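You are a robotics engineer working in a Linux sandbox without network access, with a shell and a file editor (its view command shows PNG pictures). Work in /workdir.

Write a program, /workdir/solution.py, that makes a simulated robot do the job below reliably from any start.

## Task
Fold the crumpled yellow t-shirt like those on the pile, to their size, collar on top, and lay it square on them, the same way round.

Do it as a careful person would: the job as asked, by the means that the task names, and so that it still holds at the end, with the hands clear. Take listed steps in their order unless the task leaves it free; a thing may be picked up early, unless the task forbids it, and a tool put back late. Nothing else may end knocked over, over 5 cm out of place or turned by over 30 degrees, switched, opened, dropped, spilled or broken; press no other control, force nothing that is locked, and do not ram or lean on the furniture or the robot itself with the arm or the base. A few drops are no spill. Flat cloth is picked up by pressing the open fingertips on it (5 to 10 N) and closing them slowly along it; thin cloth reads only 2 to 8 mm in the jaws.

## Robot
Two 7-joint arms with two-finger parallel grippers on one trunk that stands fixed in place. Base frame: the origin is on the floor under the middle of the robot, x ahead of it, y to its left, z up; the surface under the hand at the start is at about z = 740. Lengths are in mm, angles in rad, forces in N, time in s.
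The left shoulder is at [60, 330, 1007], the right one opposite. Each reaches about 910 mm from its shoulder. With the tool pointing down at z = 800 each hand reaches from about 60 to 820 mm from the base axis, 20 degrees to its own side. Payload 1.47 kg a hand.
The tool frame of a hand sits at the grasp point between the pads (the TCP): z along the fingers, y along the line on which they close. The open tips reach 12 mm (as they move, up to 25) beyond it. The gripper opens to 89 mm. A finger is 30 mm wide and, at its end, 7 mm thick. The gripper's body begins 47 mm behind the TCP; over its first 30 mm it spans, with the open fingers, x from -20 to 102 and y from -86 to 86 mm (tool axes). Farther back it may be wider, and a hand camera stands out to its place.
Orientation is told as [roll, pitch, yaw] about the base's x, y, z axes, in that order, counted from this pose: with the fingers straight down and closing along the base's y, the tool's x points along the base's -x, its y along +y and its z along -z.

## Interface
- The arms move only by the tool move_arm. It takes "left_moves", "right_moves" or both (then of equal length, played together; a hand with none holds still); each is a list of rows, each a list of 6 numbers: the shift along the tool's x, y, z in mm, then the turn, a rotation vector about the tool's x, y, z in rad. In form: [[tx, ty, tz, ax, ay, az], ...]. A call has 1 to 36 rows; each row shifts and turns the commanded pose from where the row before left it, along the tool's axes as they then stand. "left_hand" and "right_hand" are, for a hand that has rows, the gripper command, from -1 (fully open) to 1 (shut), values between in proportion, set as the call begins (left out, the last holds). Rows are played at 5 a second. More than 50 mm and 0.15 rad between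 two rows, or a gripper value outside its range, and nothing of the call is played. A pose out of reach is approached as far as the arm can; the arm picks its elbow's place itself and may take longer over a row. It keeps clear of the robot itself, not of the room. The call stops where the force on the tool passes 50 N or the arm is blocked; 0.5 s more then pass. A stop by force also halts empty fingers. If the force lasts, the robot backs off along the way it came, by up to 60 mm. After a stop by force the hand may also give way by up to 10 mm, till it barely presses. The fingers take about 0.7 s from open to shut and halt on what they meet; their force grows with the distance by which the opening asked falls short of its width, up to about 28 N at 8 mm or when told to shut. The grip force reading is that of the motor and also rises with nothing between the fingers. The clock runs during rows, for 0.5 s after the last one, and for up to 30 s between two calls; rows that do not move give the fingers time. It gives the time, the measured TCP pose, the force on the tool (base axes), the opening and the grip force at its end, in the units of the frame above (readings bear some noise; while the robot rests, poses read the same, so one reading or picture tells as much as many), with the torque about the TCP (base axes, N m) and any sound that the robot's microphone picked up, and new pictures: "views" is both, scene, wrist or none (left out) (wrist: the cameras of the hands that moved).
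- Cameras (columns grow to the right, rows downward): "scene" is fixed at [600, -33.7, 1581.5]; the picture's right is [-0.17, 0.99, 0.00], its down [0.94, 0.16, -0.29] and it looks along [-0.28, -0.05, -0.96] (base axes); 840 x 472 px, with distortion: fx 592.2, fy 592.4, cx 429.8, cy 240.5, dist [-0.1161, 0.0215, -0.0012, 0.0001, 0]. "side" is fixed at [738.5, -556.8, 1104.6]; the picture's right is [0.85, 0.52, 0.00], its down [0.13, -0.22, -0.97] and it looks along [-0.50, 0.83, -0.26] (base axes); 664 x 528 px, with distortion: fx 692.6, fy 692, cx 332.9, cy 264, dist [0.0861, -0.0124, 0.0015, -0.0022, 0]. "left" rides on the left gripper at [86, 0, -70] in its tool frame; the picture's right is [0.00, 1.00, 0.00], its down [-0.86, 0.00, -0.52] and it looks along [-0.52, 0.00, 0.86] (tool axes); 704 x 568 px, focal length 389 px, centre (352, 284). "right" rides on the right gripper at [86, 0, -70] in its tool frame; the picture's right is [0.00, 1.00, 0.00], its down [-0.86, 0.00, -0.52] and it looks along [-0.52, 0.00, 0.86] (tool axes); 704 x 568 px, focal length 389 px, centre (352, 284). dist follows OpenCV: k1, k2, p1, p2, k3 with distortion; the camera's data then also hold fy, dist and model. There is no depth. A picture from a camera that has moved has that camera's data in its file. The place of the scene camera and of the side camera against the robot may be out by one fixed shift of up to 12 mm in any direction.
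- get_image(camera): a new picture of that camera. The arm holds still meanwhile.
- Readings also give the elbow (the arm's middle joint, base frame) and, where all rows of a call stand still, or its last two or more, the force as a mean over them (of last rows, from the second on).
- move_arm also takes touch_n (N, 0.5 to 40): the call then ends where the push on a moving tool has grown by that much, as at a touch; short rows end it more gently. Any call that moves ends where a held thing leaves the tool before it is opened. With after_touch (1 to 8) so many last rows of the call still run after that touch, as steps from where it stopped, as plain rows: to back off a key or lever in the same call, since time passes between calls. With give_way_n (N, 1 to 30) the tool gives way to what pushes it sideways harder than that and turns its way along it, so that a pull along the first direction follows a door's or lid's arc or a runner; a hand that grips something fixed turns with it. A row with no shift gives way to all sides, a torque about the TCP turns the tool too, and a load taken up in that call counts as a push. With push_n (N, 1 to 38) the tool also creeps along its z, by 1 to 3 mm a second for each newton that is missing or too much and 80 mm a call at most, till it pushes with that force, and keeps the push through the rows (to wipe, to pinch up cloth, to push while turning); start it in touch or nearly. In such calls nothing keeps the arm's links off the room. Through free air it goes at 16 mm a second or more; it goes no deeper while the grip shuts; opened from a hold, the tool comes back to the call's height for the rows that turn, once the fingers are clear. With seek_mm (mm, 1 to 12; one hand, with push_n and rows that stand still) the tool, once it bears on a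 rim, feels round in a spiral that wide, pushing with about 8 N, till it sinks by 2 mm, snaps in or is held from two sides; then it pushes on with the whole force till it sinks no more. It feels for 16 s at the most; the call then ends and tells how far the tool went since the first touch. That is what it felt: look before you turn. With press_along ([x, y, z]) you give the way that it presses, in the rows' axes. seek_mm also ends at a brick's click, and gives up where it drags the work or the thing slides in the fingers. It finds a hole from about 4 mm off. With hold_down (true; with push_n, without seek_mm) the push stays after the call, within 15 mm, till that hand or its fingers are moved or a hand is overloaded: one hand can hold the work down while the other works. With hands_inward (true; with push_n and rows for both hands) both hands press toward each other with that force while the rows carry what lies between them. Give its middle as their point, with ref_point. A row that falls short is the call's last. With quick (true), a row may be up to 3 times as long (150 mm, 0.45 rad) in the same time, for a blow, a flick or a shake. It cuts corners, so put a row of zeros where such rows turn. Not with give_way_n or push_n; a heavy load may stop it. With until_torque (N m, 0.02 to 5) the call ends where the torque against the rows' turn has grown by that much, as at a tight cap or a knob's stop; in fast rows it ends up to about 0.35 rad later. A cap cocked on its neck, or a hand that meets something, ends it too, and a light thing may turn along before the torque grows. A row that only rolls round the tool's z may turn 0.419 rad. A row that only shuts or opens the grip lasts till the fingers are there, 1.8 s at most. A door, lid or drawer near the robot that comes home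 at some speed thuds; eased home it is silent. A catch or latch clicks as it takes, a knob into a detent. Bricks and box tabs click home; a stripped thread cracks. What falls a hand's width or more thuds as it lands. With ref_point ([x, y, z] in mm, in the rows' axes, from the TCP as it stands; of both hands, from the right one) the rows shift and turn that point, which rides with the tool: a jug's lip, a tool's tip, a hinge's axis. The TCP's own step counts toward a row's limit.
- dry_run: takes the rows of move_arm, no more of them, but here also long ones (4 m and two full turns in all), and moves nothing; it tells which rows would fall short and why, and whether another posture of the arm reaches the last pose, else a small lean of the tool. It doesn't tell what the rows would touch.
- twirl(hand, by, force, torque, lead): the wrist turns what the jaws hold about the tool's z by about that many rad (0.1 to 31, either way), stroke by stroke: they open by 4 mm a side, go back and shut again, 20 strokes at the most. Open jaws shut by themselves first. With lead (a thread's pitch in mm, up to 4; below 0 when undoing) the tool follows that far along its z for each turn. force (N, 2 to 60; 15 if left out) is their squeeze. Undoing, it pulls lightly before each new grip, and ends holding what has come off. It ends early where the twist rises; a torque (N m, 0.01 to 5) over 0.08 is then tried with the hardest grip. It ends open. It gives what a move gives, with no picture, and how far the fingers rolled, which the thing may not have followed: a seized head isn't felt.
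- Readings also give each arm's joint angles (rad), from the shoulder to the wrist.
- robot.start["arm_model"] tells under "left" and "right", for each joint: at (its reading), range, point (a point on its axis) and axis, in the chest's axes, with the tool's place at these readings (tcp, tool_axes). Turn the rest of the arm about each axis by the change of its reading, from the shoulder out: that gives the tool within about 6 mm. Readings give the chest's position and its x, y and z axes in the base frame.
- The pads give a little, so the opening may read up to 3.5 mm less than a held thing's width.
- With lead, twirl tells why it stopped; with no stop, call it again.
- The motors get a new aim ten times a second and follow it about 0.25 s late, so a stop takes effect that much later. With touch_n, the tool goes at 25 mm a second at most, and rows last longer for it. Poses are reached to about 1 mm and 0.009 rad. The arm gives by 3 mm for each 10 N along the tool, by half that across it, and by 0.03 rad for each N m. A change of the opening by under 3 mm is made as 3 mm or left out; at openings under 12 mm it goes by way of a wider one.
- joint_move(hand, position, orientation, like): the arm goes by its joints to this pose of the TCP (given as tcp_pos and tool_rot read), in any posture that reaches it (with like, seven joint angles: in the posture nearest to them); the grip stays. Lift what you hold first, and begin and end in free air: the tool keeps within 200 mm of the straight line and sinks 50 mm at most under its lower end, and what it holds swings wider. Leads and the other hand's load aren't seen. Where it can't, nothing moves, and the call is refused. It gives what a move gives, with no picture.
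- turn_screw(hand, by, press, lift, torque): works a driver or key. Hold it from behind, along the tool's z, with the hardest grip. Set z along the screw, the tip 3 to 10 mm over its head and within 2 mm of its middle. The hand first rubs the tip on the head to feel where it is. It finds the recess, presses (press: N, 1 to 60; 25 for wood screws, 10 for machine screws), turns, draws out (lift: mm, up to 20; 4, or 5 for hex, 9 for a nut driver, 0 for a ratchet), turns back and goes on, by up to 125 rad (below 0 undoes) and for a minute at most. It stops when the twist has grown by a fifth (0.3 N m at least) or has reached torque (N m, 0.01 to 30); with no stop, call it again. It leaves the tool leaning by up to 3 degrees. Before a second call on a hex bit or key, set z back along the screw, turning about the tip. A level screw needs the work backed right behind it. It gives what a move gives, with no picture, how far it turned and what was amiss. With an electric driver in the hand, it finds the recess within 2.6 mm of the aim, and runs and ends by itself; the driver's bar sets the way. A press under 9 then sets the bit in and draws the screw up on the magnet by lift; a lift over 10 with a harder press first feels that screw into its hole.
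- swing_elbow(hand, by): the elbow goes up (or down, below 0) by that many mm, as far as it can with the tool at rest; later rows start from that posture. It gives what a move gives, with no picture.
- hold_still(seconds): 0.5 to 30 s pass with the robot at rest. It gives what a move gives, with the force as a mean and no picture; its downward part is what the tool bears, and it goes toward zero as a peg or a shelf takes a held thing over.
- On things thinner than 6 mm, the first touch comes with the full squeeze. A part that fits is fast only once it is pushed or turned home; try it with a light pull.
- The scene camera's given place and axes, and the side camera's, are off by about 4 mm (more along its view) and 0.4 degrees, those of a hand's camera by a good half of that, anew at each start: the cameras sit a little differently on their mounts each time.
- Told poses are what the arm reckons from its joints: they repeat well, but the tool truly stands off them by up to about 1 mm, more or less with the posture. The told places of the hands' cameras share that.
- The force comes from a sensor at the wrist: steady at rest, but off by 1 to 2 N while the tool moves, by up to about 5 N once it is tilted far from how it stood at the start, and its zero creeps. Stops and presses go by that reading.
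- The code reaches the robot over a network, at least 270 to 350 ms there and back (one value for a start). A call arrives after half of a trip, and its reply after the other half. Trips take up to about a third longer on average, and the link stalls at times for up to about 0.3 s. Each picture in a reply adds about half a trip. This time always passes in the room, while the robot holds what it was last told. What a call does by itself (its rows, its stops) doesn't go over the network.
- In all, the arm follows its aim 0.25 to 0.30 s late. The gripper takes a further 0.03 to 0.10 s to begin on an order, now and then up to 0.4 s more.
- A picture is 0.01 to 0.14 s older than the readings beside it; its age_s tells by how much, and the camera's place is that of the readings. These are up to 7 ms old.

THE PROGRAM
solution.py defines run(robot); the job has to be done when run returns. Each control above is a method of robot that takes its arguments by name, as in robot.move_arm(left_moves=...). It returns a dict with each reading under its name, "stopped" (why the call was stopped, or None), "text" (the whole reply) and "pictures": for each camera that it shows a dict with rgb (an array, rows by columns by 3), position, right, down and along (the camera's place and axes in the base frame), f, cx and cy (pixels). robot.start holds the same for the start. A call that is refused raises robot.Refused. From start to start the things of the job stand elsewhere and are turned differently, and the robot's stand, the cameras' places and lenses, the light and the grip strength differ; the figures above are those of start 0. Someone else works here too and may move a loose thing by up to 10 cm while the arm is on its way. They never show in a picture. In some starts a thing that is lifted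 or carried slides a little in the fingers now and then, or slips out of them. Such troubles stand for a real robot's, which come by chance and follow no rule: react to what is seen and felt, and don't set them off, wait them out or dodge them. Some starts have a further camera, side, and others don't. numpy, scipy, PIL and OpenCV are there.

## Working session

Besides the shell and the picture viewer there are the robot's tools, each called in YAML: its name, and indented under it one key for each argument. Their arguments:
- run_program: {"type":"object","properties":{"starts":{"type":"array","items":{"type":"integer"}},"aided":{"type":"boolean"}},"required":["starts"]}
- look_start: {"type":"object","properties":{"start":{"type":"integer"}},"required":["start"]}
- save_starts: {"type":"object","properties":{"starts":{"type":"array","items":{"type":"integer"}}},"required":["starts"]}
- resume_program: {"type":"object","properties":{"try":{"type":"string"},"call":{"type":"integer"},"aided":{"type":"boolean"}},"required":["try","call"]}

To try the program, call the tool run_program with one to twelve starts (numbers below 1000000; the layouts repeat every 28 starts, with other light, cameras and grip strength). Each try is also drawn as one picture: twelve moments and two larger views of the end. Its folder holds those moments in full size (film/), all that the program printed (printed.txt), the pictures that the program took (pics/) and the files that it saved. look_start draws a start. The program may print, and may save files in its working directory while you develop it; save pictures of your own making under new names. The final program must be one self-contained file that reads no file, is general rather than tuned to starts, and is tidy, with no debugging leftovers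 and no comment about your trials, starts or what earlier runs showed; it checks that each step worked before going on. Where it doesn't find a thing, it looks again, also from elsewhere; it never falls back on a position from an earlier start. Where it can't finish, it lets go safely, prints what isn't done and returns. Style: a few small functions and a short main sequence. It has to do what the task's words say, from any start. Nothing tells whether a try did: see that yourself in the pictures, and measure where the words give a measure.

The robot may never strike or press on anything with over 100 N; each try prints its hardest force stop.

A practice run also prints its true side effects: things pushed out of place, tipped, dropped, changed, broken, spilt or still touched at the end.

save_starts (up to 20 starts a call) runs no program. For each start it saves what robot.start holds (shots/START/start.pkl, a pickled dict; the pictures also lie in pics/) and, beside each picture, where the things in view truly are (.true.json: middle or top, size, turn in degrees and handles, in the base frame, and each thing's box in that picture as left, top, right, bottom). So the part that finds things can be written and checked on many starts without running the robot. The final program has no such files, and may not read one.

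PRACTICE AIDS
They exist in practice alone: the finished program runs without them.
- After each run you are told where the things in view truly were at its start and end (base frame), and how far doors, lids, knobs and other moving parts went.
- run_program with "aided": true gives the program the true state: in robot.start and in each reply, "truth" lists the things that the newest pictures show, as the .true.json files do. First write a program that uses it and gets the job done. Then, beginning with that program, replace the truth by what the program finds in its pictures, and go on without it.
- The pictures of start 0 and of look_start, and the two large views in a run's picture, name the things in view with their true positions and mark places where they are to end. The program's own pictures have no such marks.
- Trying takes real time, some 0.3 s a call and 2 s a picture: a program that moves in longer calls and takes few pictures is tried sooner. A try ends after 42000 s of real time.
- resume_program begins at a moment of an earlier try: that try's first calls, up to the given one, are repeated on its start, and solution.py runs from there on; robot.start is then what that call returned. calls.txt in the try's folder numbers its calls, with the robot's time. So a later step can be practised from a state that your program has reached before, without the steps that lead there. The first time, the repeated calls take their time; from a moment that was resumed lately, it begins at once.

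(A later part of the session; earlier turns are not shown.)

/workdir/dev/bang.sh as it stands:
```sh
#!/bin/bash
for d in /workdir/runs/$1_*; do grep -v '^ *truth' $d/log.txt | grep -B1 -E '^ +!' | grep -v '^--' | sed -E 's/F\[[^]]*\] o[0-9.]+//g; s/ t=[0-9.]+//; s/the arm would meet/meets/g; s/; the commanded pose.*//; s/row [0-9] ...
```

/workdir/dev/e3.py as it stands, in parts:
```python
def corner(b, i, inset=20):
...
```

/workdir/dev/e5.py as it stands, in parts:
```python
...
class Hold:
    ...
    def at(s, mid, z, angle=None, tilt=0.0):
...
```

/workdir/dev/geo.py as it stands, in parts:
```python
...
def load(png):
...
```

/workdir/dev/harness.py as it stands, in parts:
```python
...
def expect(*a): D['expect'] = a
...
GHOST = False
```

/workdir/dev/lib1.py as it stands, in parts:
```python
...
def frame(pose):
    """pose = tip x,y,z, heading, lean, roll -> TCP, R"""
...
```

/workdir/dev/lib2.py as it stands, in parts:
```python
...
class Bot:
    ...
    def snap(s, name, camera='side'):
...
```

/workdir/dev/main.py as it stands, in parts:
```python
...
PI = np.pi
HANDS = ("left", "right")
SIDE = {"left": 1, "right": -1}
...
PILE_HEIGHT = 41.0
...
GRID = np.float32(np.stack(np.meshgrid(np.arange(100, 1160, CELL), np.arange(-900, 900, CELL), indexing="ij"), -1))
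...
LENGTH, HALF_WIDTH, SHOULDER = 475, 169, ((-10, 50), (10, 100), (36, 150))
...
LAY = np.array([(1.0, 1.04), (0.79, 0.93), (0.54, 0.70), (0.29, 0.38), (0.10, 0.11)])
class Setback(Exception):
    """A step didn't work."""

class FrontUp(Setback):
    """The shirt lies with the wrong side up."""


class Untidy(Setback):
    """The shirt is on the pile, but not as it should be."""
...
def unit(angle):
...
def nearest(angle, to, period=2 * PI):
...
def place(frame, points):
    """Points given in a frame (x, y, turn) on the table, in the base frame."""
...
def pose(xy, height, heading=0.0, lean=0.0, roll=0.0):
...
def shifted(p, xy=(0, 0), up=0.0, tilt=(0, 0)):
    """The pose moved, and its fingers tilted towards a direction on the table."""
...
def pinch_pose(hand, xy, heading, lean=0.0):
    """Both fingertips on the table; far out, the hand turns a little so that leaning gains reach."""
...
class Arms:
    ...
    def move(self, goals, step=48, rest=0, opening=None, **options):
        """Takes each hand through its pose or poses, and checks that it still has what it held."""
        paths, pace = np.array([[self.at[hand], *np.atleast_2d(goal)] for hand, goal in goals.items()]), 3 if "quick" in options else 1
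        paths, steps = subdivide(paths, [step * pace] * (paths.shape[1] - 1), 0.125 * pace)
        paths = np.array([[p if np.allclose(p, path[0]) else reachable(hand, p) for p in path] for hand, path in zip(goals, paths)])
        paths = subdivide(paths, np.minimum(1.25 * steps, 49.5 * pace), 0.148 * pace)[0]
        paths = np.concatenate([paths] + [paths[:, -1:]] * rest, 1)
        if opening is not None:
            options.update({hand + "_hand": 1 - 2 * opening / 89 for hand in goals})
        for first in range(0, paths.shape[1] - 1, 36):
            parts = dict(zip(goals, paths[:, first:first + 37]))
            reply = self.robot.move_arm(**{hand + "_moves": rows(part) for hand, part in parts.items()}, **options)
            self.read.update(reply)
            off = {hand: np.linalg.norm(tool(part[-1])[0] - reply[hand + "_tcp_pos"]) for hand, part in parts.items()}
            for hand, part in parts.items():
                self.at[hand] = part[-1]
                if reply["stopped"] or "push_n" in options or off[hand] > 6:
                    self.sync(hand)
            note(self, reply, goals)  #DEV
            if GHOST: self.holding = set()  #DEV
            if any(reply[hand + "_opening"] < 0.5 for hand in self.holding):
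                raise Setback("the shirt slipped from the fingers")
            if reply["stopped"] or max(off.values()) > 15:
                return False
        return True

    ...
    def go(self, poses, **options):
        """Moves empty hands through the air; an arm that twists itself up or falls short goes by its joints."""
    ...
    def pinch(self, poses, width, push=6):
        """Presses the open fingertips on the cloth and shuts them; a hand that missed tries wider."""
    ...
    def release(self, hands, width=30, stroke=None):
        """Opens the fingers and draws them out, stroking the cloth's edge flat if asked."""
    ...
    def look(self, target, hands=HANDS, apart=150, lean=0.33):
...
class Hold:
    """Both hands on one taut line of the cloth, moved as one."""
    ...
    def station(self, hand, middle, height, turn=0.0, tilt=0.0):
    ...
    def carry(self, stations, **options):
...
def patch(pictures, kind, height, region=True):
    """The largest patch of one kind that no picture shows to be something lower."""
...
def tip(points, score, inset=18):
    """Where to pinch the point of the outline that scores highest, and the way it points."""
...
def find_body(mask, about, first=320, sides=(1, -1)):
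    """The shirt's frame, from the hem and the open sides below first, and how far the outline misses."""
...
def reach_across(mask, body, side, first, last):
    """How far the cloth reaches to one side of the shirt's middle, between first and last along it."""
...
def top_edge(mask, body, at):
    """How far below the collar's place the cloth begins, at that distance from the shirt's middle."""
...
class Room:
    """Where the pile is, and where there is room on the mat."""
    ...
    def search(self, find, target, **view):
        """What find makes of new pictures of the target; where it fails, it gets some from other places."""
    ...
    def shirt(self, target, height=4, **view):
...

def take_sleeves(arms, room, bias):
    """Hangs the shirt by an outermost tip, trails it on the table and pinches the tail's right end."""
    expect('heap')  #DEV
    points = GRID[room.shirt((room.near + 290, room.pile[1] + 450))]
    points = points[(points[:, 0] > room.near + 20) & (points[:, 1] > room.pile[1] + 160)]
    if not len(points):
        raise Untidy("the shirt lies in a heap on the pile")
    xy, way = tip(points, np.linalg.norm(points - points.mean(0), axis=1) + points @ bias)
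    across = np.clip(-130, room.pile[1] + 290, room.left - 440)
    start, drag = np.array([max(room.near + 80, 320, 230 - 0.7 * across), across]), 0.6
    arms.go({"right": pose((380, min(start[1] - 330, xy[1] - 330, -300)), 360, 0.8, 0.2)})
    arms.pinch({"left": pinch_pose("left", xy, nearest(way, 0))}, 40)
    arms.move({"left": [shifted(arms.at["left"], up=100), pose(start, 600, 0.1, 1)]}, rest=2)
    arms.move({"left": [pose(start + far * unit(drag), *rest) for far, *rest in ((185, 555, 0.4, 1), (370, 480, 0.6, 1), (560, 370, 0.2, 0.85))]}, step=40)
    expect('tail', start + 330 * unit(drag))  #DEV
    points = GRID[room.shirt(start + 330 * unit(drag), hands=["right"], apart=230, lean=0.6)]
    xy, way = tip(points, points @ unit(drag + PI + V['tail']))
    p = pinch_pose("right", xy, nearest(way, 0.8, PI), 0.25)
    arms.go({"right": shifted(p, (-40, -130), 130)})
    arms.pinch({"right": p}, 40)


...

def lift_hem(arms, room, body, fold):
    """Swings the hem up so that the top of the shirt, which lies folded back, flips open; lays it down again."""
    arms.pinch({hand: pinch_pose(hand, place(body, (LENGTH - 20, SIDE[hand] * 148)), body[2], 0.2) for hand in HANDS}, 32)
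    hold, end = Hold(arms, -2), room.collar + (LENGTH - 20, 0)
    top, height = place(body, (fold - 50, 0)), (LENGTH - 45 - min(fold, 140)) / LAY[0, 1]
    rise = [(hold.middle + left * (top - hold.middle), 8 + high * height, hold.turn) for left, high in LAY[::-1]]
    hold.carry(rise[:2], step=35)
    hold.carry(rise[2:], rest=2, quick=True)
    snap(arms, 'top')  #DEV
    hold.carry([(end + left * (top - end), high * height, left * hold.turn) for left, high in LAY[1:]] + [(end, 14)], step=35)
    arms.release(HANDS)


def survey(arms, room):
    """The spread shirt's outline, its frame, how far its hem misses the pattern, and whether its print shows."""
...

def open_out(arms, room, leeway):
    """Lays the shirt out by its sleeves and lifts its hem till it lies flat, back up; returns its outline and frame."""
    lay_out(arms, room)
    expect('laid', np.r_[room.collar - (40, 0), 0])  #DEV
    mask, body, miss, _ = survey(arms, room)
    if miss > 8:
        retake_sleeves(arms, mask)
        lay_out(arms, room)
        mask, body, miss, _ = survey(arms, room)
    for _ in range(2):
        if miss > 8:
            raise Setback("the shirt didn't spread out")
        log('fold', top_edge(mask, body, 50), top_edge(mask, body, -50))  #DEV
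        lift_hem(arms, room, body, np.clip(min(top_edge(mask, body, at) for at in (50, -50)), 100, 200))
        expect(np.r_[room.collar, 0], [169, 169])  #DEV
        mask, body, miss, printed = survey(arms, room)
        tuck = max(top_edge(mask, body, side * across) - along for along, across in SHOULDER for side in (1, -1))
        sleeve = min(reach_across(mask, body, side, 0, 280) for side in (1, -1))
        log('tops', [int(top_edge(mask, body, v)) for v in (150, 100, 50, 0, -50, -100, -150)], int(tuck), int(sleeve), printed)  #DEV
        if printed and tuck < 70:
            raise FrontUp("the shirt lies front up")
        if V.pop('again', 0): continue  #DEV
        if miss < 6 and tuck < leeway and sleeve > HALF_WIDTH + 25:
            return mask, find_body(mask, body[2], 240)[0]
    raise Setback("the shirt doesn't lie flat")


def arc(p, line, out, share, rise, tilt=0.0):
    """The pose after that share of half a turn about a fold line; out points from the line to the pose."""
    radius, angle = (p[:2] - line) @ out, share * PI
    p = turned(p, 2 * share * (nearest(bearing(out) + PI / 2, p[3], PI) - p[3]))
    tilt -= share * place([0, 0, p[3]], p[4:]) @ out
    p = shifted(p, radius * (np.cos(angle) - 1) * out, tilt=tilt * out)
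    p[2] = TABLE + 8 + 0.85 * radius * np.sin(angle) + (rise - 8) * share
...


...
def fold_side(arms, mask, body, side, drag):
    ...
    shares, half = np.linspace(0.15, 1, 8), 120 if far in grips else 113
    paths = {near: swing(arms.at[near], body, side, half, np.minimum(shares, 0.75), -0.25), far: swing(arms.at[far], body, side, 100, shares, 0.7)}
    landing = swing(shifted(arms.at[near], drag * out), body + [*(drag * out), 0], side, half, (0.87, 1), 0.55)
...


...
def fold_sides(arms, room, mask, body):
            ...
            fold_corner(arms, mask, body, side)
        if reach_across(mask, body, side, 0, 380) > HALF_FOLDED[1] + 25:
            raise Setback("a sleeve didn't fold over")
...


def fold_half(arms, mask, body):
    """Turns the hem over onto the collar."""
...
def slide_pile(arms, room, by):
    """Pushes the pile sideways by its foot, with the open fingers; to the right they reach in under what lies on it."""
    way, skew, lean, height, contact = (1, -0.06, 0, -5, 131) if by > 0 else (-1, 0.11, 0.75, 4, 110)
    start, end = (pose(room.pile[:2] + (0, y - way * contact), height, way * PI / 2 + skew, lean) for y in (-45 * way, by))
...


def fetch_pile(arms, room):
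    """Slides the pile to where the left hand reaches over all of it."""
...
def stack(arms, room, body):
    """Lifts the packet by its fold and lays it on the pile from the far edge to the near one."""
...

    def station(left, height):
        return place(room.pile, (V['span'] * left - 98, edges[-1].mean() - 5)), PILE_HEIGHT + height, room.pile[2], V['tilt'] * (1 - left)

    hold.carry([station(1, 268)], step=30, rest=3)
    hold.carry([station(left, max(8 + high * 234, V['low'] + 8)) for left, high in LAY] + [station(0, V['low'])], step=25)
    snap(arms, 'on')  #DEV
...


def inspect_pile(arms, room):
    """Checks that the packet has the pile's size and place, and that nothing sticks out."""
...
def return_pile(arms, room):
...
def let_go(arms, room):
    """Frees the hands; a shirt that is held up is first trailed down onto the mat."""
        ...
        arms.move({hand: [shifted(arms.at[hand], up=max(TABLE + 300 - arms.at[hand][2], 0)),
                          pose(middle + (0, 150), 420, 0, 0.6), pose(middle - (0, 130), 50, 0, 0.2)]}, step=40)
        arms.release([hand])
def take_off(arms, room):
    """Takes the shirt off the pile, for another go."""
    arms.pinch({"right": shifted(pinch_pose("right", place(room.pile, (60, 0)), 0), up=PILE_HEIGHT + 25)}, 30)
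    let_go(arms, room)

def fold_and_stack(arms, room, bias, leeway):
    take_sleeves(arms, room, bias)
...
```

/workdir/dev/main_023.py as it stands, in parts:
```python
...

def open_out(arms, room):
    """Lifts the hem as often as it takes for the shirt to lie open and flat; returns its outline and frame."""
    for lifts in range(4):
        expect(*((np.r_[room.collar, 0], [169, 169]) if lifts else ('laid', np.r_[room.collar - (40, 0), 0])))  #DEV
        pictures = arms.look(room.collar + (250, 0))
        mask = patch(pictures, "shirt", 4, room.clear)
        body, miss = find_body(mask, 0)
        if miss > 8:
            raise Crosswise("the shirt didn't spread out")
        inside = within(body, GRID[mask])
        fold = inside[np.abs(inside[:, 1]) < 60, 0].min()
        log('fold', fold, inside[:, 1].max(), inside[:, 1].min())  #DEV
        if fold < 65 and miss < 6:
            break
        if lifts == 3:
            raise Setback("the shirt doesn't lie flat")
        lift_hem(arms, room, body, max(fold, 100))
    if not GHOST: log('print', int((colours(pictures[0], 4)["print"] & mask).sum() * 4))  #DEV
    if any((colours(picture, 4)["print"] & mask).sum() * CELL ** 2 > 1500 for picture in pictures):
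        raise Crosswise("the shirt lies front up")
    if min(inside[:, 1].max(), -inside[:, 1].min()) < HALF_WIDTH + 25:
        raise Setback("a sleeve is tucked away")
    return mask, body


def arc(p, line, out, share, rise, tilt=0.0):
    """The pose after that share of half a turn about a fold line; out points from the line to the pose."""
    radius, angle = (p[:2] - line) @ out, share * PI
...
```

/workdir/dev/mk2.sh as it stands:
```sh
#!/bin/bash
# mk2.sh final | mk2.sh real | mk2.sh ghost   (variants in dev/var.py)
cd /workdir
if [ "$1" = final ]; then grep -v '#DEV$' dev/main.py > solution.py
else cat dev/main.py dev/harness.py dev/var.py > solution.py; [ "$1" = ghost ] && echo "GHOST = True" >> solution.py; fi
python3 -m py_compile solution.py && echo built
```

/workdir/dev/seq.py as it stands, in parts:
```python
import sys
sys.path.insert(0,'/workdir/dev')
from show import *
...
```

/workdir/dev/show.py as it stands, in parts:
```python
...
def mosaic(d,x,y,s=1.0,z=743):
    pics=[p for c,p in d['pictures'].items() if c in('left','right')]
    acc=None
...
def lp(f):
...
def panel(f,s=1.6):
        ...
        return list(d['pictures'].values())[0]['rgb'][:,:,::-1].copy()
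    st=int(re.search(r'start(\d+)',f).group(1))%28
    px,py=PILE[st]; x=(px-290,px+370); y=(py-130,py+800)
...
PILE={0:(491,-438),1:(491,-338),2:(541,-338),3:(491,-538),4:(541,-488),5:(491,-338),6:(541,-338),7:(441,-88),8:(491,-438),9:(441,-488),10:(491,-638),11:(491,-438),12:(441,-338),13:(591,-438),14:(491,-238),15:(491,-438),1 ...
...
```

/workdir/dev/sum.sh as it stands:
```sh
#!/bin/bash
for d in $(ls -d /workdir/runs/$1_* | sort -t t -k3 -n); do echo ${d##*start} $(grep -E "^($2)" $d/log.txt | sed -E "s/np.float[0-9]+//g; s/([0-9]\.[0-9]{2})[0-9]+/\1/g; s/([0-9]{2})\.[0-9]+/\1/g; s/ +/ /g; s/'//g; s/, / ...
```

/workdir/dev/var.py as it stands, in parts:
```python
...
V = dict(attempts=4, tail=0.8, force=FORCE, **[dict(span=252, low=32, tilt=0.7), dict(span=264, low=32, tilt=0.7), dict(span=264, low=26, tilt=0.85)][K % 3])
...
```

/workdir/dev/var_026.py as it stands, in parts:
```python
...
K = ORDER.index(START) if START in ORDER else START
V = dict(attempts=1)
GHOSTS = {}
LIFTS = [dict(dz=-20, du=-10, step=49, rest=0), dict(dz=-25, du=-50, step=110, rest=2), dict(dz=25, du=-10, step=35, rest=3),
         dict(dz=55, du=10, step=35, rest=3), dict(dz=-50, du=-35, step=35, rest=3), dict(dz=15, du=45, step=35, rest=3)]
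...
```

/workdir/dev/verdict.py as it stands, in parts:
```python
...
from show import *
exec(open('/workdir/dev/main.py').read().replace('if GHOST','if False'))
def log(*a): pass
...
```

```bash
cd /workdir && python3 - <<'EOF'
import pickle
T=pickle.load(open('runs/027_start290/v20_final.pkl','rb'))['truth']
for k,v in T.items(): print(k,str(v)[:330])
EOF
grep -E 'slide_pile' runs/027_start303/log.txt | sed -E 's/J\[[^]]*\]//g' | cut -c1-140;  python3 dev/side.py /tmp/a.png 4 380 190 runs/027_start{283,290}/v19_slid.pkl runs/028_start312/v19_slid.pkl runs/028_start321/v40_slid.pkl runs/027_start{283,290}/v21_end.pkl runs/028_start321/v42_end.pkl runs/025_start13/v*_end.pkl
```

```text
yellow {'name': 'yellow t-shirt', 'centre': [483.0, -639.0, 799.0], 'corners': [[580.0, -546.0, 793.0], [385.0, -542.0, 804.0], [381.0, -738.0, 805.0], [585.0, -750.0, 778.0]], 'top_z': 831.0, 'own_corners': [[571.0, -588.0, 789.0], [584.0, -684.0, 791.0], [499.0, -643.0, 802.0], [536.0, -625.0, 803.0]], 'lies_open': 0.27, 'neck': [594
teal {'name': 'folded teal t-shirt', 'centre': [495.0, -636.0, 771.0], 'size': [215.0, 244.0, 21.0], 'yaw': -89.0, 'tilt': 0, 'foot_top_z': [761.0, 781.0]}
grey {'name': 'folded grey t-shirt', 'centre': [497.0, -621.0, 750.0], 'size': [215.0, 244.0, 21.0], 'yaw': -90.0, 'tilt': 0, 'foot_top_z': [738.0, 762.0]}
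dough {'name': 'dough saucer', 'centre': [515.0, -880.0, 746.0], 'size': [90.0, 90.0, 13.0], 'yaw': -90.0, 'tilt': 0, 'foot_top_z': [740.0, 753.0]}
press {'name': 'press barrel', 'centre': [450.0, -965.0, 778.0], 'size': [58.0, 58.0, 76.0], 'yaw': -90.0, 'tilt': 0, 'foot_top_z': [740.0, 816.0]}
catch {'name': 'catch dish', 'centre': [365.0, -870.0, 748.0], 'size': [56.0, 115.0, 17.0], 'yaw': -90.0, 'tilt': 0, 'foot_top_z': [740.0, 757.0]}
noodle {'name': 'noodle die', 'centre': [340.0, -965.0, 747.0], 'size': [49.0, 49.0, 14.0], 'yaw': -90.0, 'tilt': 0, 'foot_top_z': [740.0, 754.0]}
[90] fetch_pile.slide_pile.go t=214.0 | r [594, -711, 875] [1.51, 0.0, 0.0] F[-0.2, 0.4, -0.6] o88.8 
[91] fetch_pile.slide_pile t=216.2 | r [594, -711, 735] [1.51, 0.0, 0.0] F[-0.7, 0.4, -0.1] o88.8 
[92] fetch_pile.slide_pile t=221.5 | r [594, -466, 735] [1.51, 0.0, 0.0] F[-0.5, 0.1, 0.0] o88.8 
[94] fetch_pile.slide_pile t=223.9 | r [594, -511, 735] [1.51, 0.0, 0.0] F[0.0, 0.0, -0.5] o88.8 
[95] fetch_pile.slide_pile t=225.9 | r [594, -511, 795] [1.51, 0.0, 0.0] F[-0.3, 0.2, -0.2] o88.8 
[96] fetch_pile.slide_pile t=227.3 | r [594, -511, 875] [1.51, 0.0, 0.0] F[-0.1, -0.1, -0.2] o88.8 
[120] slide_pile.go t=290.5 | r [599, -180, 884] [-1.46, 0.75, 0.0] F[-0.3, 0.3, 0.1] o88.8 
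[121] slide_pile.go.unwind t=294.6 | r [599, -180, 884] [-1.46, 0.75, 0.0] F[0.0, 0.1, -0.3] o88.8 
[122] slide_pile.go t=295.7 | r [599, -180, 884] [-1.46, 0.75, 0.0] F[0.3, -0.1, -0.6] o88.8 
[123] slide_pile t=297.9 | r [599, -180, 744] [-1.46, 0.75, 0.0] F[0.2, 0.2, -0.3] o88.8 
[124] slide_pile t=302.4 | r [600, -422, 750] [-1.46, 0.76, 0.01] F[-0.3, 4.4, 7.9] o89.9 
[126] slide_pile t=304.0 | r [599, -380, 744] [-1.46, 0.75, 0.0] F[0.3, 1.3, 3.2] o89.2 
[127] slide_pile t=306.0 | r [599, -380, 804] [-1.46, 0.75, 0.0] F[0.0, 0.3, -0.1] o88.8 
[128] slide_pile t=307.3 | r [599, -380, 884] [-1.46, 0.75, 0.0] F[-0.2, 0.3, -0.2] o88.8 
```

View /tmp/a.png

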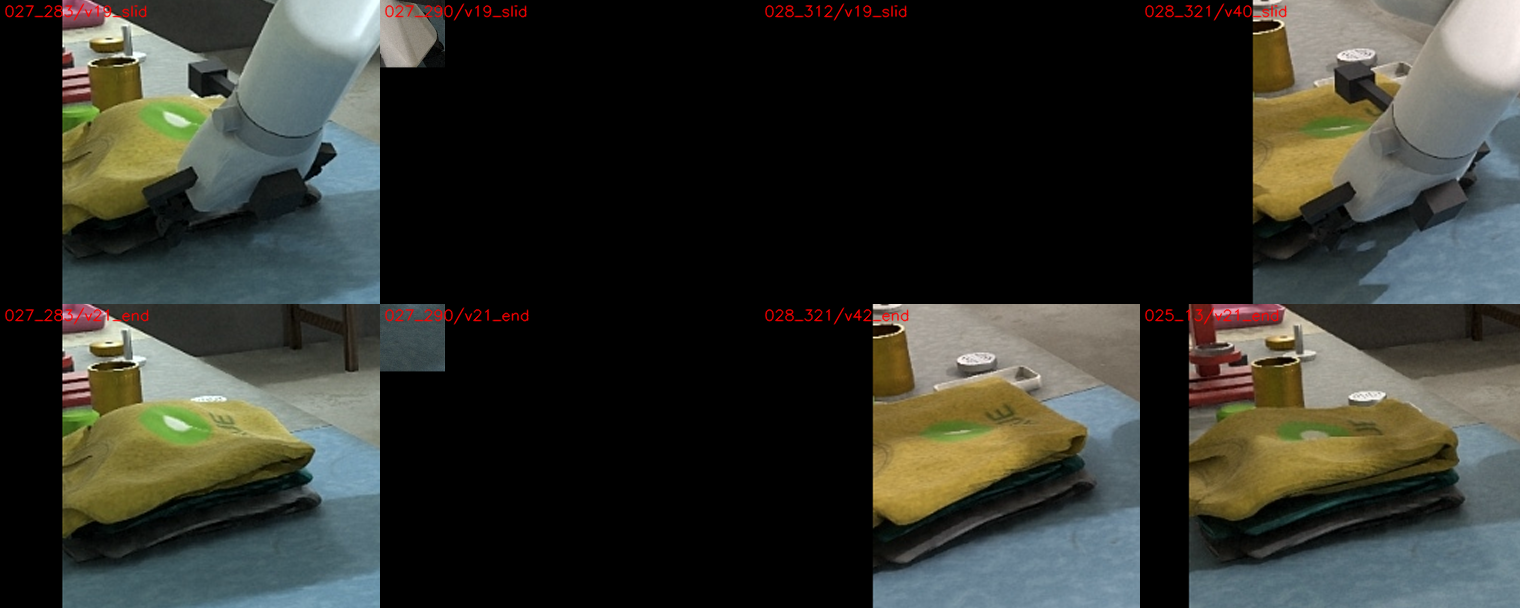

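```bash
cd /workdir && grep -E 'take_off|let_go t|missed|setback' runs/028_start312/log.txt | sed -E 's/J\[[^]]*\]//g' | cut -c1-120 | grep -vE 'go t=.*o30|o42' ; python3 dev/seq.py /tmp/a.png 6 255 $(ls runs/028_start329/v*.pkl | grep -E 'take|survey' | sed -n 5,10p) $(ls runs/028_start308/v*.pkl | grep -E 'take|survey' | sed -n 5,10p) $(ls runs/028_start317/v*.pkl | grep -E 'take|survey' | sed -n 3,8p)
```

```text
      ! setback forced
[132] take_off.pinch t=316.5 | r [606, -490, 814] [0.0, 0.0, 0.0] F[0.2, 0.5, 0.5] o30.3 
[133] take_off.pinch t=318.0 | r [607, -490, 809] [-0.0, -0.0, -0.0] F[0.0, 0.2, 0.9] o30.3 
[134] take_off.pinch t=319.5 | r [607, -490, 802] [-0.0, -0.0, -0.0] F[-0.1, 0.2, 0.8] o30.3 
[135] take_off.pinch t=321.0 | r [607, -490, 799] [-0.0, -0.0, -0.0] F[0.1, 0.3, 1.5] o30.3 
[136] take_off.pinch t=326.9 | r [608, -490, 787] [-0.0, -0.0, -0.0] F[-1.4, 0.6, 6.2] o0.0 
      ! missed ['right']
[142] take_off.pinch t=340.6 | r [606, -489, 787] [-0.0, 0.0, 0.0] F[-1.1, 0.2, 6.0] o0.3 
      ! missed ['right']
      ! setback the fingers didn't catch the cloth
      ! setback the shirt lies in a heap on the pile
[151] take_off.pinch t=361.6 | r [606, -490, 814] [0.0, 0.0, 0.0] F[-0.3, 0.2, 0.7] o30.0 
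[152] take_off.pinch t=363.1 | r [605, -489, 804] [0.01, -0.0, 0.0] F[-0.2, 0.3, 0.5] o30.0 
[153] take_off.pinch t=364.6 | r [605, -489, 797] [0.01, -0.0, 0.0] F[0.1, 0.4, 0.9] o30.3 
[154] take_off.pinch t=366.1 | r [606, -489, 792] [0.01, -0.01, -0.0] F[0.2, 0.5, 1.8] o30.3 
[155] take_off.pinch t=372.0 | r [605, -490, 787] [0.0, -0.01, -0.0] F[-1.9, -0.6, 6.7] o1.2 
[156] take_off.let_go.release t=373.9 | l [571, 185, 1303] [-1.57, 0.47, 0.32] F[-0.1, -0.5, -0.7] o29.7 
[157] take_off.let_go.release t=375.8 | l [558, 206, 1401] [-1.57, 0.57, 0.61] F[0.9, -0.4, -1.5] o29.7 
[158] take_off.let_go.go t=379.7 | l [400, 525, 1100] [0.0, 0.2, 0.0] F[-0.4, -0.1, -0.4] o29.7 
[159] take_off.let_go t=387.8 | r [470, -38, 852] [0.0, 0.27, 0.0] F[-0.2, -0.1, 0.5] o1.2 
[160] take_off.let_go t=389.3 | r [470, -85, 790] [0.0, 0.2, 0.0] F[-0.3, 0.1, 0.6] o1.2 
[161] take_off.let_go.release t=390.9 | r [470, -85, 790] [0.0, 0.2, 0.0] F[-0.4, 0.3, 0.5] o30.0 
[162] take_off.let_go.release t=393.1 | r [461, -85, 894] [0.0, 0.2, 0.0] F[-0.3, 0.3, 0.6] o30.0 
      ! setback the shirt didn't spread out
```

View /tmp/a.png

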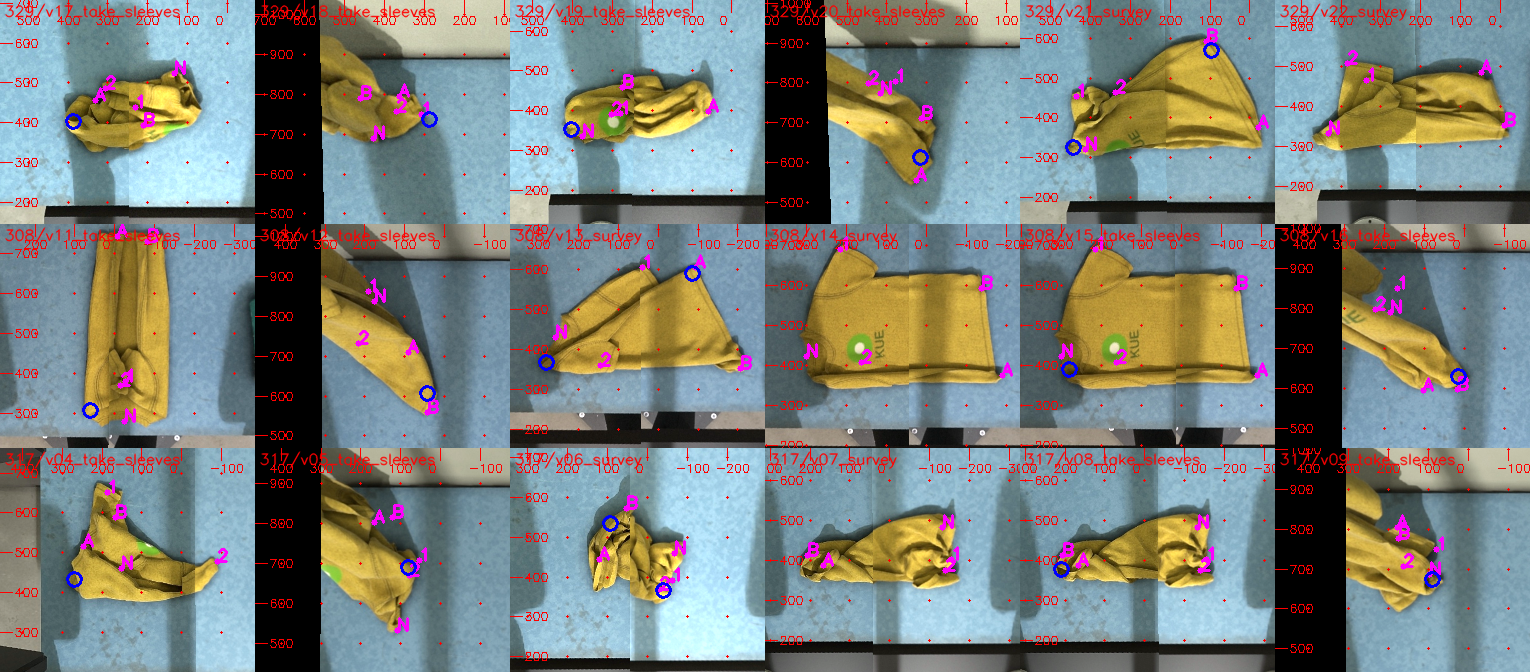

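```bash
cd /workdir && python3 dev/two.py /tmp/a.png 5 305 270 290 745 $(ls runs/028_start321/v*.pkl | grep -E 'survey|sides|stack' | tail -4) runs/028_start321/v06_survey.pkl runs/028_start321/v10_fold_sides.pkl runs/028_start312/v06_survey.pkl runs/028_start312/v10_fold_sides.pkl runs/028_start335/v07_survey.pkl runs/028_start335/v11_fold_sides.pkl; dev/sum.sh 028 'reach' 300
```

```text
308 reach [116,115,114,110,108,105,101,92,84] reach [107,107,107,106,109,107,104,102,97]
309 reach [124,124,120,118,116,112,106,100,92] reach [110,112,112,110,110,108,108,106,102]
312 reach [105,105,102,101,98,96,93,86,79] reach [113,114,108,106,104,103,101,100,93]
313
315 reach [103,103,103,102,100,98,94,90,86] reach [103,103,101,102,102,104,118,148,158] reach [101,103,104,104,106,106,106,102,100]
317
318 reach [119,119,119,116,116,112,106,98,94] reach [113,113,112,112,112,109,107,101,95]
320 reach [112,112,110,109,104,102,97,89,80] reach [103,105,106,106,108,107,105,101,98]
321 reach [104,105,104,105,105,101,100,94,86] reach [112,108,105,105,104,101,95,91,90] reach [108,133,129,122,104,99,95,88,76] reach [110,110,105,106,106,105,101,96,92]
326
329 reach [110,112,110,108,106,103,98,93,86] reach [101,103,105,104,103,100,98,97,98]
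335 reach [114,114,112,109,106,102,95,87,76] reach [106,108,111,114,118,121,141,158,169] reach [108,110,111,112,111,108,104,101,93]
```

View /tmp/a.png

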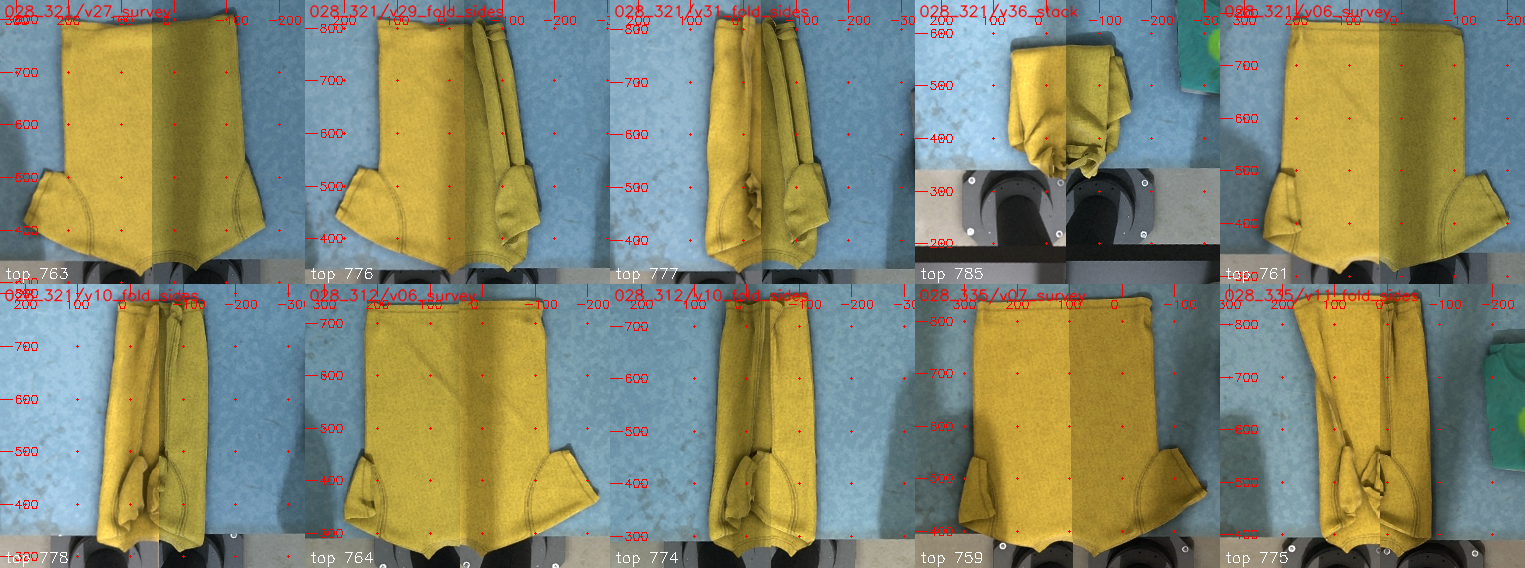

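```bash
cd /workdir && cp dev/main.py dev/main_028.py && cp dev/var.py dev/var_028.py
python3 - <<'EOF'
s=open('dev/main.py').read()
def sub(a,b):
    global s
    assert s.count(a)==1,a
    s=s.replace(a,b)
def cut(a,b,new):
    global s
    s=s[:s.index(a)]+new+(s[s.index(b):] if b else '')
sub('''class FrontUp(Setback):
    """The shirt lies with the wrong side up."""''','''class Rumpled(Setback):
    """The shirt is spread out the right way round, but not flat."""''')
cut('def take_sleeves(','def lift_hem(','''def take_ends(arms, room, bias, slant):
    """Hangs the shirt by an outermost tip, trails it on the table and pinches the tail's end, or slant to the right of it."""
    expect('heap')  #DEV
    points = GRID[room.shirt((room.near + 290, room.pile[1] + 450))]
    points = points[(points[:, 0] > room.near + 20) & (points[:, 1] > room.pile[1] + 160)]
    if not len(points):
        raise Untidy("the shirt lies in a heap on the pile")
    xy, way = tip(points, np.linalg.norm(points - points.mean(0), axis=1) + points @ bias)
    across = np.clip(-130, room.pile[1] + 290, room.left - 440)
    start, drag = np.array([max(room.near + 80, 320, 230 - 0.7 * across), across]), 0.6
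    arms.go({"right": pose((380, min(start[1] - 330, xy[1] - 330, -300)), 360, 0.8, 0.2)})
    arms.pinch({"left": pinch_pose("left", xy, nearest(way, 0))}, 40)
    arms.move({"left": [shifted(arms.at["left"], up=100), pose(start, 600, 0.1, 1)]}, rest=2)
    arms.move({"left": [pose(start + far * unit(drag), *rest) for far, *rest in ((185, 555, 0.4, 1), (370, 480, 0.6, 1), (560, 370, 0.2, 0.85))]}, step=40)
    expect('tail', start + 330 * unit(drag))  #DEV
    points = GRID[room.shirt(start + 330 * unit(drag), hands=["right"], apart=230, lean=0.6)]
    xy, way = tip(points, points @ unit(drag + PI + slant))
    p = pinch_pose("right", xy, nearest(way, 0.8, PI), 0.25)
    arms.go({"right": shifted(p, (-40, -130), 130)})
    arms.pinch({"right": p}, 40)


def take_sleeves(arms, mask):
    """Pinches both sleeves of a shirt that was laid by a sleeve and a hem corner: one lies far out, one at the other end."""
    points = GRID[mask]
    centred = points - (0, (points[:, 1].min() + points[:, 1].max()) / 2)
    side = max((1, -1), key=lambda side: np.max(centred @ (1, 0.7 * side)))
    tips = [tip(points, points @ towards) for towards in ((1, 0.7 * side), (-0.5, -side))]
    log('apart', np.linalg.norm(tips[0][0] - tips[1][0]), np.ptp(points, axis=0), len(points) * 4)  #DEV
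    if np.ptp(points[:, 1]) < 490 or np.linalg.norm(tips[0][0] - tips[1][0]) < 400:
        raise Setback("the shirt didn't spread out")
    arms.pinch({hand: pinch_pose(hand, xy, way) for hand, (xy, way) in zip(HANDS[::side], tips)}, 40)


def lay_out(arms, room):
    """Stretches the shirt between the hands and lays it down towards the robot."""
    end, drop = np.array([max(room.collar[0] + 70, room.near + 80), room.collar[1]]), 355
    hold = Hold(arms)
    hold.grips = {hand: (nearest(PI / 2, heading, PI), 0) for hand, (heading, _) in hold.grips.items()}
    hold.width = np.clip(hold.width, 230, 430)
    if GHOST: hold.width = 430  #DEV
    arms.move({hand: [shifted(arms.at[hand], up=70 * (hand == "right")), hold.station(hand, end + (290, 0), drop + 20)] for hand in HANDS})
    if GHOST: arms.move({hand: shifted(arms.at[hand], (0, SIDE[hand] * 35)) for hand in HANDS})  #DEV
    if GHOST: return hold.__setattr__('width', 495), hold.carry([(end + (left * (drop + 25), 0), high * drop) for left, high in LAY] + [(end, 14)]), arms.release(HANDS)  #DEV
    arms.move({hand: shifted(arms.at[hand], (0, SIDE[hand] * (560 - hold.width) / 2)) for hand in HANDS}, step=5, touch_n=3)
    hold.width = Hold(arms, 5).width
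    log('width', hold.width)  #DEV
    hold.carry([(end + (left * (drop + 25), 0), high * drop) for left, high in LAY] + [(end, 14)], step=40)
    arms.release(HANDS)


''')
cut('def open_out(','def arc(','''def open_out(arms, room):
    """Lays the shirt out by its sleeves and lifts its hem till it lies flat, back up; returns its outline and frame."""
    lay_out(arms, room)
    expect('laid', np.r_[room.collar - (95, 0), 0])  #DEV
    mask, body, miss, _ = survey(arms, room)
    if miss > 8:
        take_sleeves(arms, mask)
        lay_out(arms, room)
        mask, body, miss, _ = survey(arms, room)
    for leeway in (24, 45):
        if miss > 8:
            raise Setback("the shirt didn't spread out")
        log('fold', top_edge(mask, body, 50), top_edge(mask, body, -50))  #DEV
        lift_hem(arms, room, body, np.clip(min(top_edge(mask, body, at) for at in (50, -50)), 100, 200))
        expect(np.r_[room.collar, 0], [169, 169])  #DEV
        mask, body, miss, printed = survey(arms, room)
        tuck = max(top_edge(mask, body, side * across) - along for along, across in SHOULDER for side in (1, -1))
        sleeve = min(reach_across(mask, body, side, 0, 280) for side in (1, -1))
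        log('tops', [int(top_edge(mask, body, v)) for v in (150, 100, 50, 0, -50, -100, -150)], int(tuck), int(sleeve), printed)  #DEV
        if printed and tuck < 70:
            raise Setback("the shirt lies front up")
        if miss < 6 and tuck < leeway and sleeve > HALF_WIDTH + 25:
            return mask, find_body(mask, body[2], 240)[0]
    raise Rumpled("the shirt doesn't lie flat")


''')
sub('np.minimum(shares, 0.75)','np.clip(shares, 0.25, 0.75)')
sub('HALF_FOLDED[1] + 25','HALF_FOLDED[1] + 22')
sub("V['span']","258"); sub("V['tilt']","0.7"); sub("max(8 + high * 234, V['low'] + 8)","max(8 + high * 234, 40)"); sub("V['low']","32")
sub('(-1, 0.11, 0.75, 4, 110)','(-1, 0.11, 0.5, -1, 108)')
sub('pose(middle + (0, 150), 420, 0, 0.6), pose(middle - (0, 130), 50, 0, 0.2)','pose(middle - (0, 130), 420, 0, 0.6), pose(middle + (0, 130), 50, 0, 0.2)')
sub('''shifted(pinch_pose("right", place(room.pile, (60, 0)), 0), up=PILE_HEIGHT + 25)}, 30)''','''shifted(pinch_pose("right", place(room.pile, (70, -80)), 0), up=PILE_HEIGHT + 10)}, 44)''')
cut('def fold_and_stack(',None,'''def fold_and_stack(arms, room, setback):
    """One go at the job; after a setback it begins at the end of the shirt that is likeliest to be a free corner."""
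    if isinstance(setback, Untidy):
        take_off(arms, room)
    if setback:
        take_ends(arms, room, (-0.5, 1 if isinstance(setback, Rumpled) else -1), 0)
    else:
        take_ends(arms, room, (0, 0.1), 0.8)
    mask, body = open_out(arms, room)
    mask, body = fold_sides(arms, room, mask, body)
    body = fold_half(arms, mask, body)
    fetch_pile(arms, room)
    stack(arms, room, body)
    inspect_pile(arms, room)


def run(robot):
    arms, setback = Arms(robot), None
    try:
        room = Room(arms)
    except Setback as why:
        return print(f"Not done, and nothing was touched: {why}.")
    for _ in range(V['attempts']):
        try:
            setback = fold_and_stack(arms, room, setback)
        except Setback as why:
            log('      ! setback', why)  #DEV
            setback = why
            let_go(arms, room)
        return_pile(arms, room)
        if not setback:
            break
    arms.look(room.pile[:2], ["right"], 0)  #DEV
    snap(arms, 'end')  #DEV
    print(f"Not done: {setback}." if setback else "The shirt lies folded on the pile.")
''')
open('dev/main.py','w').write(s)
open('dev/var.py','w').write('''V = dict(attempts=1)
GHOSTS = {27: [7, 0], 55: [21, 18], 83: [14, 9], 111: [10, 22]}
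''')
EOF
cat > dev/gate.py <<'EOF'
import sys,glob
sys.path.insert(0,'/workdir/dev')
from show import *
exec(open('/workdir/dev/main.py').read().replace('if GHOST','if False'))
def log(*a): pass
R=[]
for f in sys.argv[1:]:
    d=lp(f); pics=list(d['pictures'].values()); st=int(re.search(r'start(\d+)',f).group(1))%28; px,py=PILE[st]
    C=np.array(d['truth']['yellow']['own_corners'])[:,:2]
    if min(C[0,0],C[1,0])>max(C[2,0],C[3,0])+100: continue
    points=GRID[patch(pics,'shirt',4,GRID[...,1]>py-200)]
    centred = points - (0, (points[:, 1].min() + points[:, 1].max()) / 2)
    side = max((1, -1), key=lambda side: np.max(centred @ (1, 0.7 * side)))
    tips = [tip(points, points @ towards)[0] for towards in ((1, 0.7 * side), (-0.5, -side))]
    e=min(max(np.linalg.norm(tips[0]-C[a]),np.linalg.norm(tips[1]-C[b])) for a,b in((2,3),(3,2)))
    R.append((e<55,int(np.ptp(points[:,1])),int(np.ptp(points[:,0])),int(np.linalg.norm(tips[0]-tips[1])),len(points)*4//1000))
for g in (True,False): print(g,' '.join('%d/%d/%d/%d'%r[1:] for r in sorted(R) if r[0]==g))
EOF
python3 dev/gate.py runs/027_start306/v04* runs/026_*/v*flat_look.pkl runs/028_*/v*survey.pkl; dev/mk2.sh ghost
```

```text
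True 452/316/400/89 464/262/390/83 468/284/433/78 474/274/435/90 502/264/477/91 502/274/410/78 504/298/416/93 506/256/462/88 506/326/470/103 508/276/405/90 512/270/470/90 512/276/466/84 514/264/490/96 516/270/495/95 516/274/466/84 518/264/456/82 522/314/468/101 526/306/460/100 528/278/485/94 530/276/459/93 530/282/468/91 530/296/465/90 534/272/453/95 538/268/477/98 542/264/465/89 544/258/484/98 544/272/421/100 544/308/432/106 546/274/468/95 550/264/415/95 550/320/430/105 566/278/421/96 576/226/467/84
False 236/238/217/35 394/182/368/50 430/262/347/70 438/286/411/101 450/392/457/138 458/212/417/59 460/294/410/96 466/210/456/57 470/208/444/54 472/196/430/55 474/318/427/98 476/318/444/85 478/390/466/139 482/216/412/57 484/266/395/83 484/286/418/83 484/290/423/93 486/218/402/75 488/226/417/58 502/356/485/130 504/292/433/94 506/264/372/75 510/272/426/92 518/290/493/123 520/256/412/81 546/202/495/56 552/326/449/101 568/294/452/99
built
```

run_program:
  starts: [27,55,83,111]
  aided: true

```text
start 27: the program ran to its end; ended at 393 s after 139 calls; force stops 0; side effects: none; picture: runs/029_start27/film.png
truly, at the start (base frame, mm): yellow t-shirt middle [645.0, 217.0, 766.0], its own corners (two of the hem, then the upper outer ends) [[591.0, 192.0, 746.0], [616.0, 240.0, 742.0], [656.0, 184.0, 741.0], [638.0, 363.0, 747.0]], the middle of its top edge [684.0, 257.0, 742.0], 21% lying open; folded teal t-shirt middle [641.0, -288.0, 771.0], turned -89.0 degrees
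truly, at the end (base frame, mm): yellow t-shirt middle [645.0, 217.0, 766.0], its own corners (two of the hem, then the upper outer ends) [[591.0, 192.0, 746.0], [616.0, 240.0, 742.0], [656.0, 184.0, 741.0], [638.0, 363.0, 747.0]], the middle of its top edge [684.0, 257.0, 742.0], 21% lying open
The shirt lies folded on the pile.
The shirt lies folded on the pile.

start 55: the program ran to its end; ended at 467 s after 159 calls; force stops 0; side effects: none; picture: runs/029_start55/film.png
truly, at the start (base frame, mm): yellow t-shirt middle [645.0, 217.0, 766.0], its own corners (two of the hem, then the upper outer ends) [[591.0, 192.0, 746.0], [616.0, 240.0, 742.0], [656.0, 184.0, 741.0], [638.0, 363.0, 747.0]], the middle of its top edge [684.0, 257.0, 742.0], 21% lying open; folded teal t-shirt middle [641.0, -288.0, 771.0], turned -89.0 degrees; folded grey t-shirt middle [639.0, -296.0, 750.0], turned -91.0 degrees
truly, at the end (base frame, mm): yellow t-shirt middle [645.0, 217.0, 766.0], its own corners (two of the hem, then the upper outer ends) [[591.0, 192.0, 746.0], [616.0, 240.0, 742.0], [656.0, 184.0, 741.0], [638.0, 363.0, 747.0]], the middle of its top edge [684.0, 257.0, 742.0], 21% lying open
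The shirt lies folded on the pile.
The shirt lies folded on the pile.

start 83: the program ran to its end; ended at 420 s after 145 calls; force stops 0; side effects: none; picture: runs/029_start83/film.png
truly, at the start (base frame, mm): yellow t-shirt middle [645.0, 217.0, 766.0], its own corners (two of the hem, then the upper outer ends) [[591.0, 192.0, 746.0], [616.0, 240.0, 742.0], [656.0, 184.0, 741.0], [638.0, 363.0, 747.0]], the middle of its top edge [684.0, 257.0, 742.0], 21% lying open; folded teal t-shirt middle [641.0, -288.0, 771.0], turned -89.0 degrees; folded grey t-shirt middle [639.0, -296.0, 750.0], turned -91.0 degrees
truly, at the end (base frame, mm): yellow t-shirt middle [645.0, 217.0, 766.0], its own corners (two of the hem, then the upper outer ends) [[591.0, 192.0, 746.0], [616.0, 240.0, 742.0], [656.0, 184.0, 741.0], [638.0, 363.0, 747.0]], the middle of its top edge [684.0, 257.0, 742.0], 21% lying open
The shirt lies folded on the pile.
The shirt lies folded on the pile.

start 111: the program ran to its end; ended at 465 s after 154 calls; force stops 0; side effects: none; picture: runs/029_start111/film.png
truly, at the start (base frame, mm): yellow t-shirt middle [645.0, 217.0, 766.0], its own corners (two of the hem, then the upper outer ends) [[591.0, 192.0, 746.0], [616.0, 240.0, 742.0], [656.0, 184.0, 741.0], [638.0, 363.0, 747.0]], the middle of its top edge [684.0, 257.0, 742.0], 21% lying open
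truly, at the end (base frame, mm): yellow t-shirt middle [645.0, 217.0, 766.0], its own corners (two of the hem, then the upper outer ends) [[591.0, 192.0, 746.0], [616.0, 240.0, 742.0], [656.0, 184.0, 741.0], [638.0, 363.0, 747.0]], the middle of its top edge [684.0, 257.0, 742.0], 21% lying open
The shirt lies folded on the pile.
The shirt lies folded on the pile.
```

```bash
cd /workdir && dev/bang.sh 029 6 230; grep -hE 'lift_hem t=|lay_out t=' runs/029_*/log.txt | sed -E 's/ J\[[^]]*\]//g; s/F\[[^]]*\] o[0-9.]+//g; s/open_out.//; s/, /,/g' | awk 'NR%6==3||NR%6==4||NR%6==5' | awk 'NR%3==2{printf "%s ",$4; next}{print}' | cut -c1-170
```

```text
83: [137] L9 stack.release | l [339,-404,866] [-1.58,0.63,0.7]  | r [316,-583,896] [-1.56,-0.1,0.7]  ! left hand : (row 1: meets the other arm; short by 35.0 mm and 0.0 rad)
[15] L10 lay_out t=55.5 | l [340,160,824] [1.57,0.0,0.0]  | r [340,-336,824] [1.57,0.0,0.0] 
t=73.2 [22] L10 lift_hem t=75.2 | l [266,61,1108] [-0.0,0.2,0.0]  | r [266,-237,1108] [-0.0,0.06,-0.08] 
[96] L22 lay_out t=297.6 | l [336,360,824] [1.57,0.0,0.0]  | r [336,-136,824] [1.57,0.0,0.0] 
t=316.1 [103] L22 lift_hem t=318.1 | l [262,261,1108] [0.0,0.0,0.09]  | r [262,-37,1108] [0.0,0.2,0.0] 
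[15] L7 lay_out t=47.5 | l [276,560,824] [1.57,0.0,0.0]  | r [276,64,824] [1.57,0.0,0.0] 
t=63.8 [22] L7 lift_hem t=65.7 | l [202,461,1108] [-0.0,0.07,-0.2]  | r [202,163,1108] [-0.0,0.2,0.0] 
[83] L0 lay_out t=238.2 | l [340,292,824] [1.57,0.0,0.0]  | r [340,-202,824] [1.57,0.0,0.0] 
t=255.8 [90] L0 lift_hem t=258.4 | l [266,193,1108] [-0.0,0.15,0.04]  | r [266,-105,1108] [-0.0,0.2,0.0] 
[14] L21 lay_out t=48.0 | l [306,460,824] [1.57,0.0,0.0]  | r [306,-36,824] [1.57,0.0,0.0] 
t=70.7 [23] L21 lift_hem t=72.6 | l [232,361,1108] [-0.0,-0.16,-0.09]  | r [232,63,1108] [-0.0,0.2,0.0] 
[87] L18 lay_out t=264.7 | l [340,160,824] [1.57,0.0,0.0]  | r [340,-336,824] [1.57,0.0,0.0] 
t=287.8 [96] L18 lift_hem t=290.4 | l [266,61,1108] [-0.0,0.2,0.0]  | r [266,-237,1108] [-0.0,0.06,-0.08] 
[15] L14 lay_out t=48.6 | l [322,410,824] [1.57,0.0,0.0]  | r [322,-86,824] [1.57,0.0,0.0] 
t=66.8 [23] L14 lift_hem t=68.7 | l [246,309,1110] [-0.0,-0.12,0.05]  | r [246,11,1110] [-0.0,0.2,0.0] 
[87] L9 lay_out t=257.6 | l [340,292,824] [1.57,0.0,0.0]  | r [340,-202,824] [1.57,0.0,0.0] 
t=275.2 [94] L9 lift_hem t=277.1 | l [266,193,1108] [-0.0,0.15,0.04]  | r [266,-105,1108] [-0.0,0.2,0.0] 
```

```bash
cd /workdir && printf 'V = dict(attempts=2)\nGHOSTS = {}\n' > dev/var.py && dev/mk2.sh real
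```

```text
built
```

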